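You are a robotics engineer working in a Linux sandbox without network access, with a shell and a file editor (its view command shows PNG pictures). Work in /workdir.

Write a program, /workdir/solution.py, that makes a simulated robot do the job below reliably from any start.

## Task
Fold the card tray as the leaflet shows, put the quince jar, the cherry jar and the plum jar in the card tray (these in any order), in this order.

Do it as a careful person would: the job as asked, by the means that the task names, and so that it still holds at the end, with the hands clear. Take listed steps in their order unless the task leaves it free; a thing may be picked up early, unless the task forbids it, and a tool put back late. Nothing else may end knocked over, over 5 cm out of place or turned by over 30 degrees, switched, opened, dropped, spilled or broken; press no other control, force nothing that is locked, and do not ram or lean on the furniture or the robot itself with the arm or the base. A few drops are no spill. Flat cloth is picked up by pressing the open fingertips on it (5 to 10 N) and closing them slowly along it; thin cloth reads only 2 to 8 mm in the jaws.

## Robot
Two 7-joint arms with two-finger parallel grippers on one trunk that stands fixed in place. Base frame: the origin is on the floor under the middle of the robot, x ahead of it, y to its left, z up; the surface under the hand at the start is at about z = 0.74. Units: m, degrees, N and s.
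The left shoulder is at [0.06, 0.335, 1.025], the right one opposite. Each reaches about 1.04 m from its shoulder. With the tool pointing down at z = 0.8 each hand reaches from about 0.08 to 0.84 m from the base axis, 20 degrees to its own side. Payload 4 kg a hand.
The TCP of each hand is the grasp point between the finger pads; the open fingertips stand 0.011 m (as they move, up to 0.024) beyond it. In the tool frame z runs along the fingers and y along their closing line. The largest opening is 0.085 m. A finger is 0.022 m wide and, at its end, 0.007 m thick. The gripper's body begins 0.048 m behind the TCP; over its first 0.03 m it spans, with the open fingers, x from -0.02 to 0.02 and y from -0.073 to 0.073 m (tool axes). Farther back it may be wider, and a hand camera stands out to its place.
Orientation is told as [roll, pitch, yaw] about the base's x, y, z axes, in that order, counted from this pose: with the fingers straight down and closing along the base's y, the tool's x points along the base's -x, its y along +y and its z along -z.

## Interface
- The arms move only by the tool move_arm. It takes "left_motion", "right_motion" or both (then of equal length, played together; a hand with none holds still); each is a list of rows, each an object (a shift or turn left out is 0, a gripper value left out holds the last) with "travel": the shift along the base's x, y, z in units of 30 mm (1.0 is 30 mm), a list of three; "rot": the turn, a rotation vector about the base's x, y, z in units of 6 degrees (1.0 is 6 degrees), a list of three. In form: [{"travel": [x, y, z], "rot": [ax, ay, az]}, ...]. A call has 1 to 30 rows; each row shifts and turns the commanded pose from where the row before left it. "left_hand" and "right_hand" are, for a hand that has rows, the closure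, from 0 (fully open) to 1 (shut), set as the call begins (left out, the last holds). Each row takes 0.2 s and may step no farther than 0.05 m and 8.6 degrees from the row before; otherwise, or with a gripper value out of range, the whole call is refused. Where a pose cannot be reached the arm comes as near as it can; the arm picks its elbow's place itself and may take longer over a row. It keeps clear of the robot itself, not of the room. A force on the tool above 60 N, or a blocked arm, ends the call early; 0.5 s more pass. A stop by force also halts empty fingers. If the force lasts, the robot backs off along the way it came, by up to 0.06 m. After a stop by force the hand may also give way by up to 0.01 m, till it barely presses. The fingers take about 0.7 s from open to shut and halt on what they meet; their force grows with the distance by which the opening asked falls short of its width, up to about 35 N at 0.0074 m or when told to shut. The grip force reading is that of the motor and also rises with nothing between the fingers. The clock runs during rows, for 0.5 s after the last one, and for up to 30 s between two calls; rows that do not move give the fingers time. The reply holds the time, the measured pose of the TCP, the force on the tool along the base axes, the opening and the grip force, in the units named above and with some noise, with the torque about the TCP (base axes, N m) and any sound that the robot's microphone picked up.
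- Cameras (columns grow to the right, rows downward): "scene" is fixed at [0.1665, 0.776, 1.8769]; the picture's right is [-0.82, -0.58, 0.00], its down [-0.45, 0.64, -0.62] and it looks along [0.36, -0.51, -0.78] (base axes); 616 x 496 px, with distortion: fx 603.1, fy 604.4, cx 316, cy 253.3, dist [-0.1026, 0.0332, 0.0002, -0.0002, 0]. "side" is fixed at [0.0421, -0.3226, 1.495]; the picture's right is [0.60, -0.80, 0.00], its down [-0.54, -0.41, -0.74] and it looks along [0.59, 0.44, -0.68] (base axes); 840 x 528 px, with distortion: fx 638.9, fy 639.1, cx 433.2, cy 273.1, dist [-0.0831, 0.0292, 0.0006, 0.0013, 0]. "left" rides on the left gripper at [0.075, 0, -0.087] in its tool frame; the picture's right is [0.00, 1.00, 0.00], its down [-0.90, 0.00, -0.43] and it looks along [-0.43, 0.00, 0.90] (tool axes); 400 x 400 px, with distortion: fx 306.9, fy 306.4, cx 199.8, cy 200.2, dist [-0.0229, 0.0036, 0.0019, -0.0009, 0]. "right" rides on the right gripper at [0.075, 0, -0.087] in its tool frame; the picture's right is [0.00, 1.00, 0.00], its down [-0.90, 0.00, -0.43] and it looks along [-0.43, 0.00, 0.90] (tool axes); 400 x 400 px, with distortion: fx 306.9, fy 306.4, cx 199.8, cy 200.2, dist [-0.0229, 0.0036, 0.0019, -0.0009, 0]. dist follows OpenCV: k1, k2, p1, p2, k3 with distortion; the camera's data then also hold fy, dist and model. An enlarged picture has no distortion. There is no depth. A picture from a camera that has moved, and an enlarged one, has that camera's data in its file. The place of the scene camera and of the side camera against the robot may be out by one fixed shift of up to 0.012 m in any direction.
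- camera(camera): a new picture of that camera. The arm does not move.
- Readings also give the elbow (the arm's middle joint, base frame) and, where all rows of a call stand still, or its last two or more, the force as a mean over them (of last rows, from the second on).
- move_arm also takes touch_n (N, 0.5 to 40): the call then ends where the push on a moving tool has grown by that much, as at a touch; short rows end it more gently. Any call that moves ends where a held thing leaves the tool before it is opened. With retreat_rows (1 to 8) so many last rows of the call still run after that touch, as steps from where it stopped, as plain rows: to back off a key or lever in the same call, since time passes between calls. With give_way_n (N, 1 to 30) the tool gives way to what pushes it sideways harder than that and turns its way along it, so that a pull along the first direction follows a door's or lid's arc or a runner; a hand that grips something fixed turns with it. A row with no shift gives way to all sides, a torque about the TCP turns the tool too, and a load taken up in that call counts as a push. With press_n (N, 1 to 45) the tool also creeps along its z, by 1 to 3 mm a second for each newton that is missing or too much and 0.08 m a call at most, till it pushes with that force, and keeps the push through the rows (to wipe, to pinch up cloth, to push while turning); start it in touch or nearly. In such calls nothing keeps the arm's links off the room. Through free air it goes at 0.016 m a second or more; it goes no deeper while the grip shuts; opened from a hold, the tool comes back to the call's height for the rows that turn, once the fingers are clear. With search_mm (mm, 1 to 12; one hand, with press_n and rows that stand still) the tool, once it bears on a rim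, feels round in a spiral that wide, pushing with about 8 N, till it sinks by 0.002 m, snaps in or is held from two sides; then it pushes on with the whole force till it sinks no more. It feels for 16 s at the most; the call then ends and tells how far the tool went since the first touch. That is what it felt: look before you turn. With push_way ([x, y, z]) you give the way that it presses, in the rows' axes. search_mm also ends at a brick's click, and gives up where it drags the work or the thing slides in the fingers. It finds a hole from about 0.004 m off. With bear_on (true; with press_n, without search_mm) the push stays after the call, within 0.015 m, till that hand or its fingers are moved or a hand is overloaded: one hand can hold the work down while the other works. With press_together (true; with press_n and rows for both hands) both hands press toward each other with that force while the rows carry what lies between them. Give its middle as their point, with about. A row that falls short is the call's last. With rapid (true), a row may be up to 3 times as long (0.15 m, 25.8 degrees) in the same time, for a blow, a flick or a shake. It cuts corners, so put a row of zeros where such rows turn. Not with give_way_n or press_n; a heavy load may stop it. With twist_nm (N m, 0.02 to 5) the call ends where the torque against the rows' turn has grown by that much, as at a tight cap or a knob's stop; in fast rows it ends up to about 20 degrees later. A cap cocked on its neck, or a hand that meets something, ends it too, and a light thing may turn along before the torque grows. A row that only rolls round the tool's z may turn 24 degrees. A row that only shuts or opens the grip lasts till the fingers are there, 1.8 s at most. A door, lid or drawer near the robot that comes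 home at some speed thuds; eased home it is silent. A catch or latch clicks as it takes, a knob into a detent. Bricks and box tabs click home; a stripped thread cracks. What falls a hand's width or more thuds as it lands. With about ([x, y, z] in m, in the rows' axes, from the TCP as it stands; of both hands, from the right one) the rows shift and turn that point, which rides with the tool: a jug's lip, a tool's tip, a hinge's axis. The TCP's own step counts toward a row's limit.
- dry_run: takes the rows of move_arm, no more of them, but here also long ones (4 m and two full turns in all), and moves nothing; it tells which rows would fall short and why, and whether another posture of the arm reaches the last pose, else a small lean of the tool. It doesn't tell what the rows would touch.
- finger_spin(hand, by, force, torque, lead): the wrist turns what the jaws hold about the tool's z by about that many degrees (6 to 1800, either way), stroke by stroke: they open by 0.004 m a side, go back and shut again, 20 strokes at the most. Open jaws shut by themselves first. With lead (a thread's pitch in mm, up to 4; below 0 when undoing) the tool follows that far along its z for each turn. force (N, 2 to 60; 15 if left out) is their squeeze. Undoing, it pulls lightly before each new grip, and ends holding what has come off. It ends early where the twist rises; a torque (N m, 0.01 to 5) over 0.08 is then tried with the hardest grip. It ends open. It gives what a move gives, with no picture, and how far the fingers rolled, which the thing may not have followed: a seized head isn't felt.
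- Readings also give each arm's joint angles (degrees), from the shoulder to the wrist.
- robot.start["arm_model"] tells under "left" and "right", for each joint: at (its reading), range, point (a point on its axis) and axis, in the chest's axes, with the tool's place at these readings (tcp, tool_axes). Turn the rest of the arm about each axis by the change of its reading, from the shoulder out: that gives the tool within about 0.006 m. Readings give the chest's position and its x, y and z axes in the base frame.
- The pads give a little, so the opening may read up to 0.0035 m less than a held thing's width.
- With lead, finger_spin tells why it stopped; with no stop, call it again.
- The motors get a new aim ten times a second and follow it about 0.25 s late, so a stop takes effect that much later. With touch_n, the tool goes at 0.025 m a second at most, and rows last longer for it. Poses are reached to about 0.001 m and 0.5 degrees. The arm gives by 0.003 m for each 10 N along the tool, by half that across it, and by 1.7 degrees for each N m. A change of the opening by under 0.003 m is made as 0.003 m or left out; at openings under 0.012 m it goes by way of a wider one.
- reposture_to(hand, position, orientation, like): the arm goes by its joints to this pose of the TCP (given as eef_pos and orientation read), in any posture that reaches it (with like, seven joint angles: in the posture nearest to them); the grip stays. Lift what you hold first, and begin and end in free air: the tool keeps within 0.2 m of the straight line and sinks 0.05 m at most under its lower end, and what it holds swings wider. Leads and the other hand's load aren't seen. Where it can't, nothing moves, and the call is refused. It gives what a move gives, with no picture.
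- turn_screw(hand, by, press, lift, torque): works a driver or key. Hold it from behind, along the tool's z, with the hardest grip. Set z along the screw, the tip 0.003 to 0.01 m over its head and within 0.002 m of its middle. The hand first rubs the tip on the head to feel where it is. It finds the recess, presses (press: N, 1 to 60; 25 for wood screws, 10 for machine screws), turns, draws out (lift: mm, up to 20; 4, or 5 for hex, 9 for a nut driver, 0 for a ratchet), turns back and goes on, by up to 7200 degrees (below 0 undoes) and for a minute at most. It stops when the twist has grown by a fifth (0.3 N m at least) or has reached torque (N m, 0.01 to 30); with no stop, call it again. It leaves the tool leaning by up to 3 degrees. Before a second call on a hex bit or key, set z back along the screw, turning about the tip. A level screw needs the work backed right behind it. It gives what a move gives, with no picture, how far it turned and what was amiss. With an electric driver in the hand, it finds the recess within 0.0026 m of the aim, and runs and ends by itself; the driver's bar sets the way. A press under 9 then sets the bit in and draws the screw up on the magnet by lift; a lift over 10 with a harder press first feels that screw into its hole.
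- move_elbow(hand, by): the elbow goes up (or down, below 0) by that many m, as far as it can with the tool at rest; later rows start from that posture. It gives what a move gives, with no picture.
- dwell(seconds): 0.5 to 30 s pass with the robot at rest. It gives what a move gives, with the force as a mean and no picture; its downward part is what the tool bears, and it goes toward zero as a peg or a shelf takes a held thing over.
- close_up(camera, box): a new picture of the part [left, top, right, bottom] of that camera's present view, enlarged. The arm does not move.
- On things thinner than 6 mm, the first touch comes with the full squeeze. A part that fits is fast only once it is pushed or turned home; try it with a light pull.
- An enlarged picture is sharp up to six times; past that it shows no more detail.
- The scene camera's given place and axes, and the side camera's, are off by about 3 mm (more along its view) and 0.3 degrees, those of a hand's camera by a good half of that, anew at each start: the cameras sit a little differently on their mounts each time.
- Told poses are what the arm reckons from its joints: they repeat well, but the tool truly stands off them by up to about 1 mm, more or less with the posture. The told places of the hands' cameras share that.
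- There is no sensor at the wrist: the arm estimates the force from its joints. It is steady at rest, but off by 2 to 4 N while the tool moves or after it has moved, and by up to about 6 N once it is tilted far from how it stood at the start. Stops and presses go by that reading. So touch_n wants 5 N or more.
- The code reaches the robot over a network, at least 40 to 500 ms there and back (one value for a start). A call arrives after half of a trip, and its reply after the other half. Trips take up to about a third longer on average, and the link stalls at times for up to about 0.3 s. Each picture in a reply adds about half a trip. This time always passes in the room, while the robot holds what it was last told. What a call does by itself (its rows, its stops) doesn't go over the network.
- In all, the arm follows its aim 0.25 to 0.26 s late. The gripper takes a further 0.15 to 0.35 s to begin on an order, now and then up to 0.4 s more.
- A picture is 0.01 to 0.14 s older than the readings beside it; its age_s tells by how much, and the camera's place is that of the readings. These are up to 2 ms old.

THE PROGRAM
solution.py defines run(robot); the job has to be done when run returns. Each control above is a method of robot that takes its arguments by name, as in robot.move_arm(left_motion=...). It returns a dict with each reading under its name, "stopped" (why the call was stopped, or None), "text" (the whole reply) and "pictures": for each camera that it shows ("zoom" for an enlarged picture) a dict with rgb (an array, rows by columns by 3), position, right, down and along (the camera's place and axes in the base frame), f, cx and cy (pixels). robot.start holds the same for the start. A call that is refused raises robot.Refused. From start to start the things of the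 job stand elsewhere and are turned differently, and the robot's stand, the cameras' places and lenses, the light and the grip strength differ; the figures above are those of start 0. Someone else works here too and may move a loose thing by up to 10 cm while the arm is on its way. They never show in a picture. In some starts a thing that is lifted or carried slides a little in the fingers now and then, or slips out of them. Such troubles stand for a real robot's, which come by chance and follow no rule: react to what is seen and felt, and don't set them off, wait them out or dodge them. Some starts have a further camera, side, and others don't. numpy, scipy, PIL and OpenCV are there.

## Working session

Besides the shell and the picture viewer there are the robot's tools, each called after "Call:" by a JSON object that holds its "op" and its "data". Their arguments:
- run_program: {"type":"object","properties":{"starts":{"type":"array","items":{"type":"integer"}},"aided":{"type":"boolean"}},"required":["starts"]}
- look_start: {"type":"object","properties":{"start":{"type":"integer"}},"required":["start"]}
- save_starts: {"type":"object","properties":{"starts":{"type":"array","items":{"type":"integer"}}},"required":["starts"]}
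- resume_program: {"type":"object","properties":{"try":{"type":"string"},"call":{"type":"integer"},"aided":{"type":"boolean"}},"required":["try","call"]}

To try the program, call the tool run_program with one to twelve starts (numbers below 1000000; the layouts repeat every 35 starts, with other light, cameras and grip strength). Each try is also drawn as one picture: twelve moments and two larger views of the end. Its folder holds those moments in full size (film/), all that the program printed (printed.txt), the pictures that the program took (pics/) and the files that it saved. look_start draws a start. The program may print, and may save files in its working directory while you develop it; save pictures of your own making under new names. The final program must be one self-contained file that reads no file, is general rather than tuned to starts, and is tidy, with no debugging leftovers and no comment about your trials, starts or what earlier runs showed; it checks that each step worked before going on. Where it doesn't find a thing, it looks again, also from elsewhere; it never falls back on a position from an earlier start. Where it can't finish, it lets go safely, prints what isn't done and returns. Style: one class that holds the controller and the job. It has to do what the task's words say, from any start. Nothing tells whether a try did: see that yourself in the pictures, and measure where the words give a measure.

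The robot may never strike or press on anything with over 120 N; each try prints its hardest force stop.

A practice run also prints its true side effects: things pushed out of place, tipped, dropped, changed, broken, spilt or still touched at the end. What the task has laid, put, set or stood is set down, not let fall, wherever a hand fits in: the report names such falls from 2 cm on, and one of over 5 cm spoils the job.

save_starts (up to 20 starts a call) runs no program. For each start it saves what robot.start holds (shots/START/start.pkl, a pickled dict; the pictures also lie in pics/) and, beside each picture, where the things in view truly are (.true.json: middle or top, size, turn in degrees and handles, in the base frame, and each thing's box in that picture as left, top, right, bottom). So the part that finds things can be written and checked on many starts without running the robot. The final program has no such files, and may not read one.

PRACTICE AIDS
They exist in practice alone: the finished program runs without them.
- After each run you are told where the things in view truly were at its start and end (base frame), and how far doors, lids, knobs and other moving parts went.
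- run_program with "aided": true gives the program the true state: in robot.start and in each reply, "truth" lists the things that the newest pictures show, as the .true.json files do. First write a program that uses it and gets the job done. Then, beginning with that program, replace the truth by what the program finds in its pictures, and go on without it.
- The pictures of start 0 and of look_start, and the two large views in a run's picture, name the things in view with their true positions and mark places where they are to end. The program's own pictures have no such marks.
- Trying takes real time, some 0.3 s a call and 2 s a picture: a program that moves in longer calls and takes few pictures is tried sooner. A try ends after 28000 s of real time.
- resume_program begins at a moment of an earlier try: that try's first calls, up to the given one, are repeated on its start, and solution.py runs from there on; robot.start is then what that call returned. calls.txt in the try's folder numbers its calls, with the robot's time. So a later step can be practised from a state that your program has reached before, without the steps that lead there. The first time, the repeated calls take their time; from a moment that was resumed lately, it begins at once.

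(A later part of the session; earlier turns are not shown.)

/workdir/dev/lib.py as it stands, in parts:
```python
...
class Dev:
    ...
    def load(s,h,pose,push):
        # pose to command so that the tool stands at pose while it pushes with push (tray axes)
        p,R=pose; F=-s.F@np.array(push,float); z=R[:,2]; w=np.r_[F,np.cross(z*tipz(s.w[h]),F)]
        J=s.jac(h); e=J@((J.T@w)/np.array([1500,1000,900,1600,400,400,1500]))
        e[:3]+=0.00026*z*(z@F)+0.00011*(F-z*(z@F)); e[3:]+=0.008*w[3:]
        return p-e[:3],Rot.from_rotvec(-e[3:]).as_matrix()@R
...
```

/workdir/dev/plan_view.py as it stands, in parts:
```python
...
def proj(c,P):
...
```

Call:
{"op": "run_program", "data": {"starts": [0,3,7,15,26,27], "aided": true}}

```text
start 0: the program ran to its end; ended at 9 s after 9 calls; force stops 0; side effects: none; picture: runs/049_start0/film.png
truly, at the start (base frame, m): card tray middle [0.611, -0.013, 0.742], turned -61.0 degrees; quince jar middle [0.62, 0.437, 0.776], turned -82.0 degrees; card tray inside top [0.615, -0.011, 0.743], turned -61.0 degrees; cherry jar middle [0.808, -0.19, 0.777], turned -172.0 degrees; plum jar middle [0.768, -0.283, 0.776], turned 26.0 degrees; card tray left front ear middle [0.454, 0.071, 0.742], turned to -0.0 degrees (shut 90.0, open 0.0); card tray right front ear middle [0.599, -0.191, 0.742], turned to 0.0 degrees (shut 90.0, open 0.0); card tray left inner wall middle [0.503, 0.183, 0.742], turned to -0.0 degrees (shut 90.0, open 0.0); card tray left wall top middle [0.519, 0.153, 0.742], turned to -0.0 degrees (shut 90.0, open 0.0); card tray left outer wall middle [0.536, 0.122, 0.742], turned to 0.0 degrees (shut 90.0, open 0.0); card tray front wall middle [0.525, -0.061, 0.742],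 turned to -0.0 degrees (shut 90.0, open 0.0); card tray right outer wall middle [0.686, -0.149, 0.742], turned to -0.0 degrees (shut 90.0, open 0.0); card tray right wall top middle [0.703, -0.179, 0.741], turned to -0.0 degrees (shut 90.0, open 0.0); card tray left back ear middle [0.623, 0.165, 0.742], turned to 0.0 degrees (shut 90.0, open 0.0); card tray right inner wall middle [0.72, -0.209, 0.741], turned to 0.0 degrees (shut 90.0, open 0.0); card tray right back ear middle [0.769, -0.097, 0.741], turned to 0.0 degrees (shut 90.0, open 0.0)
truly, at the end (base frame, m): card tray middle [0.611, -0.013, 0.742], turned -61.0 degrees; quince jar middle [0.62, 0.437, 0.776], turned -82.0 degrees; card tray inside top [0.615, -0.011, 0.743], turned -61.0 degrees; cherry jar middle [0.808, -0.19, 0.777], turned -172.0 degrees; plum jar middle [0.768, -0.283, 0.776], turned 26.0 degrees
truly, parts that move: card tray left front ear turns from 90 (shut) to 0 (open) degrees: -0 at the start, -0 to -0 on the way, -0 at the end; card tray right front ear turns from 90 (shut) to 0 (open) degrees: 0 at the start, 0 to 0 on the way, 0 at the end; card tray left inner wall turns from 90 (shut) to 0 (open) degrees: -0 at the start, -0 to -0 on the way, -0 at the end; card tray left wall top turns from 90 (shut) to 0 (open) degrees: -0 at the start, -0 to -0 on the way, -0 at the end; card tray left outer wall turns from 90 (shut) to 0 (open) degrees: 0 at the start, 0 to 0 on the way, 0 at the end; card tray front wall turns from 90 (shut) to 0 (open) degrees: -0 at the start, -0 to -0 on the way, -0 at the end; card tray right outer wall turns from 90 (shut) to 0 (open) degrees: -0 at the start, -0 to -0 on the way, -0 at the end; card tray right wall top turns from 90 (shut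) to 0 (open) degrees: -0 at the start, -0 to -0 on the way, -0 at the end
[] [-2.8, 34.9, -41.0, 48.6, 14.8, 115.6, 150.0] [-3.3, 35.2, -42.9, 48.6, 15.9, 115.6, 149.1]
[] [5.3, 31.3, -21.0, 48.0, 6.2, 100.6, 67.9] [4.7, 31.4, -22.6, 48.0, 7.2, 100.4, 67.2]
[] [-26.3, 33.0, -18.1, 44.6, 5.0, 104.8, 102.2] [-26.8, 32.9, -19.7, 44.9, 5.9, 104.4, 101.4]

start 3: the program crashed; ended at 2 s after 1 calls; force stops 0; side effects: none; picture: runs/049_start3/film.png
truly, at the start (base frame, m): card tray middle [0.646, -0.155, 0.741], turned -78.0 degrees; quince jar middle [0.518, 0.135, 0.776], turned -6.0 degrees; card tray inside top [0.65, -0.154, 0.743], turned -78.0 degrees; cherry jar middle [0.581, -0.517, 0.776], turned -112.0 degrees; plum jar middle [0.737, -0.451, 0.776], turned 128.0 degrees; card tray right front ear middle [0.583, -0.321, 0.741], turned to 0.0 degrees (shut 90.0, open 0.0); card tray right inner wall middle [0.693, -0.374, 0.741], turned to 0.0 degrees (shut 90.0, open 0.0); card tray right wall top middle [0.686, -0.34, 0.741], turned to 0.0 degrees (shut 90.0, open 0.0); card tray right outer wall middle [0.678, -0.306, 0.741], turned to 0.0 degrees (shut 90.0, open 0.0); card tray left front ear middle [0.521, -0.028, 0.741], turned to 0.0 degrees (shut 90.0, open 0.0); card tray left inner wall middle [0.6, 0.065, 0.741], turned to 0.0 degrees (shut 90.0, open 0.0); card tray left wall top middle [0.607, 0.031, 0.741], turned to 0.0 degrees (shut 90.0, open 0.0); card tray left outer wall middle [0.614, -0.003, 0.741], turned to 0.0 degrees (shut 90.0, open 0.0); card tray right back ear middle [0.772, -0.281, 0.741], turned to 0.0 degrees (shut 90.0, open 0.0); card tray front wall middle [0.55, -0.175, 0.741], turned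 to 0.0 degrees (shut 90.0, open 0.0); card tray left back ear middle [0.71, 0.012, 0.741], turned to 0.0 degrees (shut 90.0, open 0.0)
truly, at the end (base frame, m): card tray middle [0.646, -0.155, 0.741], turned -78.0 degrees; quince jar middle [0.518, 0.135, 0.776], turned -6.0 degrees; card tray inside top [0.65, -0.154, 0.743], turned -78.0 degrees; cherry jar middle [0.581, -0.517, 0.776], turned -112.0 degrees; plum jar middle [0.737, -0.451, 0.776], turned 128.0 degrees; card tray front wall middle [0.55, -0.175, 0.741], turned to 0.0 degrees (shut 90.0, open 0.0); card tray right front ear middle [0.583, -0.321, 0.741], turned to 0.0 degrees (shut 90.0, open 0.0); card tray left front ear middle [0.521, -0.028, 0.741], turned to 0.0 degrees (shut 90.0, open 0.0); card tray left inner wall middle [0.6, 0.065, 0.741], turned to 0.0 degrees (shut 90.0, open 0.0)
truly, parts that move: card tray right front ear turns from 90 (shut) to 0 (open) degrees: 0 at the start, 0 to 0 on the way, 0 at the end; card tray right inner wall turns from 90 (shut) to 0 (open) degrees: 0 at the start, 0 to 0 on the way, 0 at the end; card tray right wall top turns from 90 (shut) to 0 (open) degrees: 0 at the start, 0 to 0 on the way, 0 at the end; card tray right outer wall turns from 90 (shut) to 0 (open) degrees: 0 at the start, 0 to 0 on the way, 0 at the end; card tray left front ear turns from 90 (shut) to 0 (open) degrees: 0 at the start, 0 to 0 on the way, 0 at the end; card tray left inner wall turns from 90 (shut) to 0 (open) degrees: 0 at the start, 0 to 0 on the way, 0 at the end; card tray left wall top turns from 90 (shut) to 0 (open) degrees: 0 at the start, 0 to 0 on the way, 0 at the end; card tray left outer wall turns from 90 (shut) to 0 (open) degrees: 0 at the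 start, 0 to 0 on the way, 0 at the end
Traceback (most recent call last):
  File "solution.py", line 159, in run
    j.move({h:[j.tip_at((x,s*y,z),turn('z',s*yaw)@turn('y',tilt)@TOOL_DOWN)] for h,s in SIDE.items()},widths={h:0 for h in SIDE})
    ~~~~~~^^^^^^^^^^^^^^^^^^^^^^^^^^^^^^^^^^^^^^^^^^^^^^^^^^^^^^^^^^^^^^^^^^^^^^^^^^^^^^^^^^^^^^^^^^^^^^^^^^^^^^^^^^^^^^^^^^^^^^^
  File "solution.py", line 128, in move
    stop = self.send({hand: route[:30] for hand, route in routes.items()}, widths, touch)
  File "solution.py", line 112, in send
    raise RuntimeError(f"the {hand} hand fell short of a pose")
RuntimeError: the right hand fell short of a pose

start 7: the program crashed; ended at 2 s after 1 calls; force stops 0; side effects: none; picture: runs/049_start7/film.png
truly, at the start (base frame, m): card tray middle [0.433, -0.097, 0.741], turned 89.0 degrees; quince jar middle [0.501, 0.393, 0.776], turned -75.0 degrees; card tray inside top [0.429, -0.097, 0.743], turned 89.0 degrees; cherry jar middle [0.608, -0.292, 0.776], turned -135.0 degrees; plum jar middle [0.564, -0.56, 0.776], turned -146.0 degrees; card tray right wall top middle [0.435, 0.093, 0.741], turned to 0.0 degrees (shut 90.0, open 0.0); card tray right inner wall middle [0.435, 0.127, 0.741], turned to 0.0 degrees (shut 90.0, open 0.0); card tray right outer wall middle [0.434, 0.058, 0.741], turned to 0.0 degrees (shut 90.0, open 0.0); card tray left inner wall middle [0.43, -0.321, 0.741], turned to 0.0 degrees (shut 90.0, open 0.0); card tray right front ear middle [0.531, 0.052, 0.741], turned to 0.0 degrees (shut 90.0, open 0.0); card tray left wall top middle [0.43, -0.287, 0.741], turned to 0.0 degrees (shut 90.0, open 0.0); card tray right back ear middle [0.338, 0.054, 0.741],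 turned to 0.0 degrees (shut 90.0, open 0.0); card tray left front ear middle [0.528, -0.248, 0.741], turned to 0.0 degrees (shut 90.0, open 0.0); card tray left outer wall middle [0.431, -0.252, 0.741], turned to 0.0 degrees (shut 90.0, open 0.0); card tray left back ear middle [0.334, -0.246, 0.741], turned to 0.0 degrees (shut 90.0, open 0.0); card tray front wall middle [0.531, -0.098, 0.741], turned to 0.0 degrees (shut 90.0, open 0.0)
truly, at the end (base frame, m): card tray middle [0.433, -0.097, 0.741], turned 89.0 degrees; quince jar middle [0.501, 0.393, 0.776], turned -75.0 degrees; card tray inside top [0.429, -0.097, 0.743], turned 89.0 degrees; cherry jar middle [0.608, -0.292, 0.776], turned -135.0 degrees; plum jar middle [0.564, -0.56, 0.776], turned -146.0 degrees; card tray left front ear middle [0.528, -0.248, 0.741], turned to 0.0 degrees (shut 90.0, open 0.0); card tray left outer wall middle [0.431, -0.252, 0.741], turned to 0.0 degrees (shut 90.0, open 0.0); card tray left wall top middle [0.43, -0.287, 0.741], turned to 0.0 degrees (shut 90.0, open 0.0); card tray right inner wall middle [0.435, 0.127, 0.741], turned to 0.0 degrees (shut 90.0, open 0.0); card tray front wall middle [0.531, -0.098, 0.741], turned to 0.0 degrees (shut 90.0, open 0.0); card tray left inner wall middle [0.43, -0.321, 0.741], turned to 0.0 degrees (shut 90.0, open 0.0); card tray right wall top middle [0.435, 0.093, 0.741], turned to 0.0 degrees (shut 90.0, open 0.0); card tray left back ear middle [0.334, -0.246, 0.741], turned to 0.0 degrees (shut 90.0, open 0.0); card tray right outer wall middle [0.434, 0.058, 0.741], turned to 0.0 degrees (shut 90.0, open 0.0); card tray right front ear middle [0.531, 0.052, 0.741], turned to 0.0 degrees (shut 90.0, open 0.0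); card tray back wall middle [0.334, -0.096, 0.741], turned to 0.0 degrees (shut 90.0, open 0.0)
truly, parts that move: card tray right wall top turns from 90 (shut) to 0 (open) degrees: 0 at the start, 0 to 0 on the way, 0 at the end; card tray right inner wall turns from 90 (shut) to 0 (open) degrees: 0 at the start, 0 to 0 on the way, 0 at the end; card tray right outer wall turns from 90 (shut) to 0 (open) degrees: 0 at the start, 0 to 0 on the way, 0 at the end; card tray left inner wall turns from 90 (shut) to 0 (open) degrees: 0 at the start, 0 to 0 on the way, 0 at the end; card tray right front ear turns from 90 (shut) to 0 (open) degrees: 0 at the start, 0 to 0 on the way, 0 at the end; card tray left wall top turns from 90 (shut) to 0 (open) degrees: 0 at the start, 0 to 0 on the way, 0 at the end; card tray right back ear turns from 90 (shut) to 0 (open) degrees: 0 at the start, 0 to 0 on the way, 0 at the end; card tray left front ear turns from 90 (shut) to 0 (open) degrees: 0 at the start, 0 to 0 on the way, 0 at the end
Traceback (most recent call last):
  File "solution.py", line 159, in run
    j.move({h:[j.tip_at((x,s*y,z),turn('z',s*yaw)@turn('y',tilt)@TOOL_DOWN)] for h,s in SIDE.items()},widths={h:0 for h in SIDE})
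    ~~~~~~^^^^^^^^^^^^^^^^^^^^^^^^^^^^^^^^^^^^^^^^^^^^^^^^^^^^^^^^^^^^^^^^^^^^^^^^^^^^^^^^^^^^^^^^^^^^^^^^^^^^^^^^^^^^^^^^^^^^^^^
  File "solution.py", line 128, in move
    stop = self.send({hand: route[:30] for hand, route in routes.items()}, widths, touch)
  File "solution.py", line 112, in send
    raise RuntimeError(f"the {hand} hand fell short of a pose")
RuntimeError: the right hand fell short of a pose

start 15: the program ran to its end; ended at 9 s after 9 calls; force stops 0; side effects: none; picture: runs/049_start15/film.png
truly, at the start (base frame, m): card tray middle [0.538, -0.032, 0.741], turned -115.0 degrees; quince jar middle [0.563, 0.27, 0.776], turned 52.0 degrees; card tray inside top [0.542, -0.033, 0.743], turned -115.0 degrees; cherry jar middle [0.371, -0.285, 0.776], turned 103.0 degrees; plum jar middle [0.727, -0.324, 0.776], turned 29.0 degrees; card tray right back ear middle [0.563, -0.208, 0.741], turned to 0.0 degrees (shut 90.0, open 0.0); card tray right inner wall middle [0.444, -0.235, 0.741], turned to 0.0 degrees (shut 90.0, open 0.0); card tray right wall top middle [0.458, -0.204, 0.741], turned to 0.0 degrees (shut 90.0, open 0.0); card tray right outer wall middle [0.473, -0.172, 0.741], turned to 0.0 degrees (shut 90.0, open 0.0); card tray right front ear middle [0.387, -0.127, 0.741], turned to 0.0 degrees (shut 90.0, open 0.0); card tray left front ear middle [0.513, 0.145, 0.741], turned to 0.0 degrees (shut 90.0, open 0.0); card tray back wall middle [0.627, -0.073, 0.741], turned to 0.0 degrees (shut 90.0, open 0.0); card tray front wall middle [0.449, 0.01, 0.741], turned to 0.0 degrees (shut 90.0, open 0.0); card tray left outer wall middle [0.603, 0.109, 0.741], turned to 0.0 degrees (shut 90.0, open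 0.0); card tray left wall top middle [0.618, 0.141, 0.741], turned to 0.0 degrees (shut 90.0, open 0.0); card tray left inner wall middle [0.632, 0.172, 0.741], turned to 0.0 degrees (shut 90.0, open 0.0)
truly, at the end (base frame, m): card tray middle [0.538, -0.032, 0.741], turned -115.0 degrees; quince jar middle [0.563, 0.27, 0.776], turned 52.0 degrees; card tray inside top [0.542, -0.033, 0.743], turned -115.0 degrees; cherry jar middle [0.371, -0.285, 0.776], turned 103.0 degrees; plum jar middle [0.727, -0.324, 0.776], turned 29.0 degrees
truly, parts that move: card tray right back ear turns from 90 (shut) to 0 (open) degrees: 0 at the start, 0 to 0 on the way, 0 at the end; card tray right inner wall turns from 90 (shut) to 0 (open) degrees: 0 at the start, 0 to 0 on the way, 0 at the end; card tray right wall top turns from 90 (shut) to 0 (open) degrees: 0 at the start, 0 to 0 on the way, 0 at the end; card tray right outer wall turns from 90 (shut) to 0 (open) degrees: 0 at the start, 0 to 0 on the way, 0 at the end; card tray right front ear turns from 90 (shut) to 0 (open) degrees: 0 at the start, 0 to 0 on the way, 0 at the end; card tray left front ear turns from 90 (shut) to 0 (open) degrees: 0 at the start, 0 to 0 on the way, 0 at the end; card tray back wall turns from 90 (shut) to 0 (open) degrees: 0 at the start, 0 to 0 on the way, 0 at the end; card tray front wall turns from 90 (shut) to 0 (open) degrees: 0 at the start, 0 to 0 on the way, 0 at the end
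[] [3.4, 32.4, -24.8, 48.8, 7.2, 114.8, 156.0] [-6.8, 38.3, -55.5, 48.2, 23.0, 117.3, 144.0]
[] [11.3, 30.0, -6.7, 48.6, -1.7, 100.1, 72.8] [0.2, 33.0, -34.1, 47.7, 13.6, 101.0, 63.6]
[] [-19.7, 31.9, -1.3, 45.2, -4.4, 104.6, 107.8] [-32.3, 34.9, -33.9, 44.6, 13.8, 105.2, 97.2]

start 26: the program crashed; ended at 2 s after 1 calls; force stops 0; side effects: none; picture: runs/049_start26/film.png
truly, at the start (base frame, m): card tray middle [0.596, 0.107, 0.741], turned 59.0 degrees; quince jar middle [0.542, 0.541, 0.776], turned -80.0 degrees; card tray inside top [0.593, 0.109, 0.743], turned 59.0 degrees; cherry jar middle [0.847, -0.142, 0.776], turned 117.0 degrees; plum jar middle [0.589, -0.257, 0.776], turned -164.0 degrees; card tray left inner wall middle [0.481, -0.085, 0.741], turned to 0.0 degrees (shut 90.0, open 0.0); card tray left wall top middle [0.498, -0.055, 0.741], turned to 0.0 degrees (shut 90.0, open 0.0); card tray left front ear middle [0.602, -0.071, 0.741], turned to 0.0 degrees (shut 90.0, open 0.0); card tray left outer wall middle [0.516, -0.026, 0.741], turned to 0.0 degrees (shut 90.0, open 0.0); card tray right back ear middle [0.591, 0.286, 0.741], turned to 0.0 degrees (shut 90.0, open 0.0); card tray left back ear middle [0.436, 0.029, 0.741], turned to 0.0 degrees (shut 90.0, open 0.0); card tray right outer wall middle [0.676, 0.24, 0.741], turned to 0.0 degrees (shut 90.0, open 0.0); card tray right wall top middle [0.694, 0.27, 0.741], turned to 0.0 degrees (shut 90.0, open 0.0); card tray back wall middle [0.512, 0.158, 0.741], turned to 0.0 degrees (shut 90.0, open 0.0); card tray right inner wall middle [0.712, 0.299, 0.741], turned to 0.0 degrees (shut 90.0, open 0.0); card tray front wall middle [0.68, 0.057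, 0.741], turned to 0.0 degrees (shut 90.0, open 0.0)
truly, at the end (base frame, m): card tray middle [0.596, 0.107, 0.741], turned 59.0 degrees; quince jar middle [0.542, 0.541, 0.776], turned -80.0 degrees; card tray inside top [0.593, 0.109, 0.743], turned 59.0 degrees; cherry jar middle [0.847, -0.142, 0.776], turned 117.0 degrees; plum jar middle [0.589, -0.257, 0.776], turned -164.0 degrees; card tray back wall middle [0.512, 0.158, 0.741], turned to 0.0 degrees (shut 90.0, open 0.0); card tray right back ear middle [0.591, 0.286, 0.741], turned to 0.0 degrees (shut 90.0, open 0.0); card tray left inner wall middle [0.481, -0.085, 0.741], turned to 0.0 degrees (shut 90.0, open 0.0); card tray left wall top middle [0.498, -0.055, 0.741], turned to 0.0 degrees (shut 90.0, open 0.0); card tray left back ear middle [0.436, 0.029, 0.741], turned to 0.0 degrees (shut 90.0, open 0.0); card tray left front ear middle [0.602, -0.071, 0.741], turned to 0.0 degrees (shut 90.0, open 0.0); card tray left outer wall middle [0.516, -0.026, 0.741], turned to 0.0 degrees (shut 90.0, open 0.0); card tray right outer wall middle [0.676, 0.24, 0.741], turned to 0.0 degrees (shut 90.0, open 0.0)
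truly, parts that move: card tray left inner wall turns from 90 (shut) to 0 (open) degrees: 0 at the start, 0 to 0 on the way, 0 at the end; card tray left wall top turns from 90 (shut) to 0 (open) degrees: 0 at the start, 0 to 0 on the way, 0 at the end; card tray left front ear turns from 90 (shut) to 0 (open) degrees: 0 at the start, 0 to 0 on the way, 0 at the end; card tray left outer wall turns from 90 (shut) to 0 (open) degrees: 0 at the start, 0 to 0 on the way, 0 at the end; card tray right back ear turns from 90 (shut) to 0 (open) degrees: 0 at the start, 0 to 0 on the way, 0 at the end; card tray left back ear turns from 90 (shut) to 0 (open) degrees: 0 at the start, 0 to 0 on the way, 0 at the end; card tray right outer wall turns from 90 (shut) to 0 (open) degrees: 0 at the start, 0 to 0 on the way, 0 at the end; card tray right wall top turns from 90 (shut) to 0 (open) degrees: 0 at the start, 0 to 0 on the way, 0 at the end
Traceback (most recent call last):
  File "solution.py", line 159, in run
    j.move({h:[j.tip_at((x,s*y,z),turn('z',s*yaw)@turn('y',tilt)@TOOL_DOWN)] for h,s in SIDE.items()},widths={h:0 for h in SIDE})
    ~~~~~~^^^^^^^^^^^^^^^^^^^^^^^^^^^^^^^^^^^^^^^^^^^^^^^^^^^^^^^^^^^^^^^^^^^^^^^^^^^^^^^^^^^^^^^^^^^^^^^^^^^^^^^^^^^^^^^^^^^^^^^
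  File "solution.py", line 128, in move
    stop = self.send({hand: route[:30] for hand, route in routes.items()}, widths, touch)
  File "solution.py", line 112, in send
    raise RuntimeError(f"the {hand} hand fell short of a pose")
RuntimeError: the left hand fell short of a pose

start 27: the program ran to its end; ended at 9 s after 9 calls; force stops 0; side effects: none; picture: runs/049_start27/film.png
truly, at the start (base frame, m): card tray middle [0.526, 0.061, 0.741], turned 93.0 degrees; quince jar middle [0.686, 0.431, 0.776], turned -12.0 degrees; card tray inside top [0.522, 0.06, 0.743], turned 93.0 degrees; cherry jar middle [0.686, -0.25, 0.776], turned 45.0 degrees; plum jar middle [0.566, -0.241, 0.776], turned -38.0 degrees; card tray right outer wall middle [0.518, 0.215, 0.741], turned to 0.0 degrees (shut 90.0, open 0.0); card tray right wall top middle [0.517, 0.25, 0.741], turned to 0.0 degrees (shut 90.0, open 0.0); card tray right back ear middle [0.422, 0.206, 0.741], turned to 0.0 degrees (shut 90.0, open 0.0); card tray right inner wall middle [0.515, 0.285, 0.741], turned to 0.0 degrees (shut 90.0, open 0.0); card tray right front ear middle [0.615, 0.215, 0.741], turned to 0.0 degrees (shut 90.0, open 0.0); card tray back wall middle [0.428, 0.056, 0.741], turned to 0.0 degrees (shut 90.0, open 0.0); card tray left back ear middle [0.436, -0.094, 0.741], turned to 0.0 degrees (shut 90.0, open 0.0); card tray front wall middle [0.624, 0.065, 0.741], turned to 0.0 degrees (shut 90.0, open 0.0); card tray left inner wall middle [0.536, -0.163, 0.741], turned to 0.0 degrees (shut 90.0, open 0.0); card tray left wall top middle [0.535, -0.129, 0.741], turned to 0.0 degrees (shut 90.0, open 0.0); card tray left outer wall middle [0.533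, -0.094, 0.741], turned to 0.0 degrees (shut 90.0, open 0.0)
truly, at the end (base frame, m): card tray middle [0.526, 0.061, 0.741], turned 93.0 degrees; quince jar middle [0.686, 0.431, 0.776], turned -12.0 degrees; card tray inside top [0.522, 0.06, 0.743], turned 93.0 degrees; cherry jar middle [0.686, -0.25, 0.776], turned 45.0 degrees; plum jar middle [0.566, -0.241, 0.776], turned -38.0 degrees; card tray right inner wall middle [0.515, 0.285, 0.741], turned to 0.0 degrees (shut 90.0, open 0.0)
truly, parts that move: card tray right outer wall turns from 90 (shut) to 0 (open) degrees: 0 at the start, 0 to 0 on the way, 0 at the end; card tray right wall top turns from 90 (shut) to 0 (open) degrees: 0 at the start, 0 to 0 on the way, 0 at the end; card tray right back ear turns from 90 (shut) to 0 (open) degrees: 0 at the start, 0 to 0 on the way, 0 at the end; card tray right inner wall turns from 90 (shut) to 0 (open) degrees: 0 at the start, 0 to 0 on the way, 0 at the end; card tray right front ear turns from 90 (shut) to 0 (open) degrees: 0 at the start, 0 to 0 on the way, 0 at the end; card tray back wall turns from 90 (shut) to 0 (open) degrees: 0 at the start, 0 to 0 on the way, 0 at the end; card tray left back ear turns from 90 (shut) to 0 (open) degrees: 0 at the start, 0 to 0 on the way, 0 at the end; card tray front wall turns from 90 (shut) to 0 (open) degrees: 0 at the start, 0 to 0 on the way, 0 at the end
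[] [1.0, 33.4, -30.9, 48.5, 10.0, 115.2, 153.8] [-5.9, 37.5, -51.8, 48.2, 20.8, 117.0, 145.5]
[] [9.0, 30.5, -12.1, 48.1, 1.3, 100.4, 70.7] [1.4, 32.6, -30.7, 47.7, 11.7, 101.0, 64.5]
[] [-22.9, 32.4, -9.5, 44.5, 0.0, 104.9, 104.8] [-30.1, 34.1, -28.0, 44.4, 10.5, 105.0, 98.9]
```

```bash
cd /workdir; python3 - <<'E'
import pickle,cv2,numpy as np
rows=[]
for n in (0,15,27):
    v=pickle.load(open(f'runs/049_start{n}/views.pkl','rb'))
    rows.append(np.hstack([cv2.resize(x[1]['rgb'],(300,300),interpolation=cv2.INTER_AREA) for x in v]))
cv2.imwrite('view/sheet.png',np.vstack(rows)[...,::-1])
E
```

```text
(no output)
```

View /workdir/view/sheet.png

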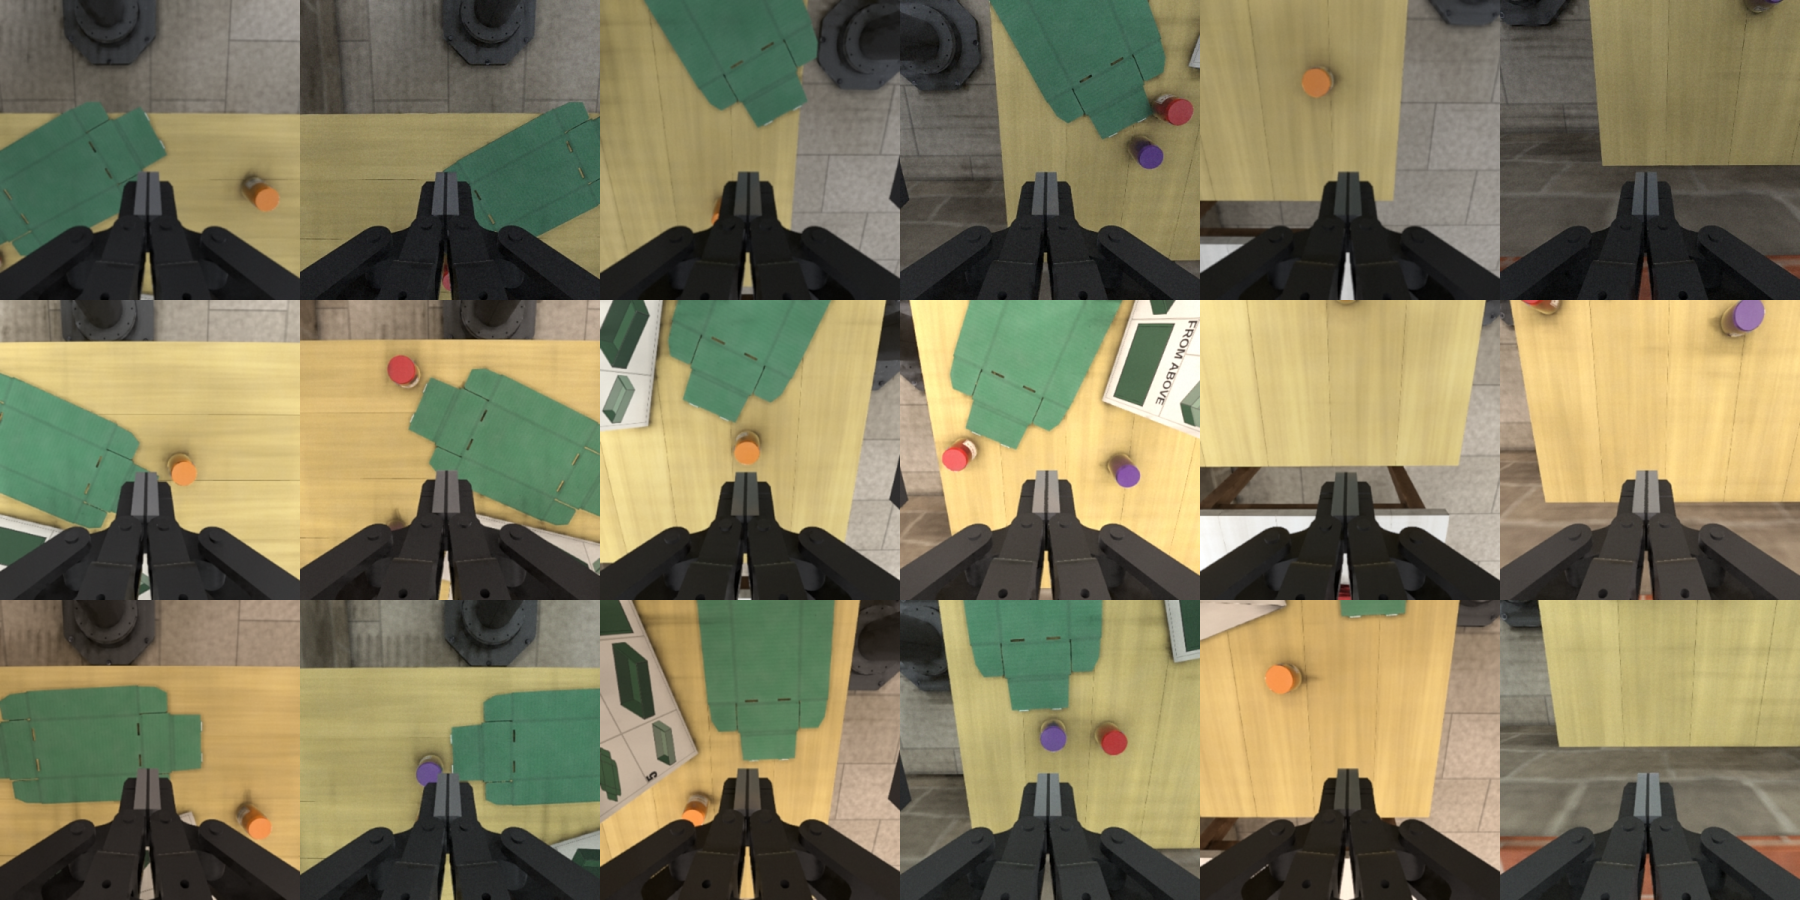

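```bash
cd /workdir; cat > dev/colstat.py <<'E'
import pickle,json,glob,numpy as np,cv2,sys
sys.path.insert(0,'dev'); from plan_view import proj
from collections import defaultdict
S=defaultdict(list)
def chroma(rgb):
    l=np.log(cv2.GaussianBlur(rgb.astype('f4'),(0,0),0.8)+2); return np.dstack([l[...,1]-l[...,0],l[...,2]-l[...,1],l[...,1]])
for n in range(35):
    s=pickle.load(open(f'shots/{n}/start.pkl','rb')); T={}
    for f in glob.glob(f'shots/{n}/pics/*.true.json'):
        for t in json.load(open(f))['things']: T[t['name']]=t
    for h in('left','right','side'):
        c=s['pictures'][h]; C=chroma(c['rgb'])
        m=(C[...,1]<-0.35)&(C[...,0]<0.2)&(C[...,0]>-0.4)&(C[...,2]>3.8)
        if m.sum()<3000: continue
        ref=np.median(C[m],0); S['table'].append(ref); C=C-ref
        S['table p1'].append(np.percentile(C[m],1,axis=0)); S['table p99'].append(np.percentile(C[m],99,axis=0))
        seen={t['name'] for t in json.load(open(f'shots/{n}/pics/000_{h}.true.json'))['things']}
        def at(P):
            u,v=proj(c,np.array([P])); u,v=int(u[0]),int(v[0]); H,W=C.shape[:2]
            if 3<u<W-3 and 3<v<(H-3 if h=='side' else 230): return C[v-2:v+3,u-2:u+3].mean((0,1))
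        for k in T:
            if k in seen and('jar' in k or k=='card tray'):
                x=at(np.array(T[k]['centre'])+[0,0,0.036*('jar' in k)])
                if x is not None: S[k].append(x)
        if h!='side':
            S['floor'].append(np.median(C[:30].reshape(-1,3),0)) if m[:30].mean()<0.02 else 0
            S['finger'].append(np.median(C[370:,:30].reshape(-1,3),0))
np.set_printoptions(precision=2,suppress=True)
for k,v in S.items(): print(k,len(v),*np.percentile(v,[0,10,50,90,100],axis=0).T)
E
python3 dev/colstat.py
```

```text
table 103 [-0.19 -0.15 -0.12 -0.07 -0.03] [-0.51 -0.48 -0.43 -0.38 -0.36] [4.78 4.88 5.02 5.2  5.34]
table p1 103 [-0.33 -0.22 -0.06 -0.03 -0.02] [-0.28 -0.22 -0.05 -0.03 -0.02] [-1.37 -1.13 -0.67 -0.48 -0.26]
table p99 103 [0.01 0.01 0.05 0.32 0.37] [0.01 0.03 0.06 0.1  0.13] [0.07 0.09 0.13 0.18 0.24]
floor 35 [0.03 0.03 0.04 0.04 0.05] [0.27 0.28 0.3  0.3  0.32] [-0.45 -0.43 -0.36 -0.29 -0.26]
finger 69 [0.05 0.08 0.09 0.1  0.13] [0.35 0.39 0.41 0.42 0.44] [-1.7  -1.57 -1.43 -1.35 -1.29]
card tray 76 [0.11 0.56 0.57 0.59 0.6 ] [0.13 0.14 0.17 0.18 0.43] [-1.3  -0.38 -0.3  -0.25 -0.2 ]
quince jar 46 [-0.42 -0.39 -0.32  0.09  0.11] [-0.68 -0.47 -0.13  0.38  0.45] [-1.83 -0.3  -0.18 -0.03  0.09]
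cherry jar 49 [-1.24 -1.13 -0.81 -0.57  0.09] [0.23 0.29 0.42 0.44 0.45] [-1.52 -1.36 -0.9  -0.75 -0.6 ]
plum jar 49 [-0.33 -0.29 -0.16 -0.07  0.11] [0.41 0.75 0.94 1.1  1.16] [-1.31 -1.05 -0.77 -0.55 -0.  ]
```

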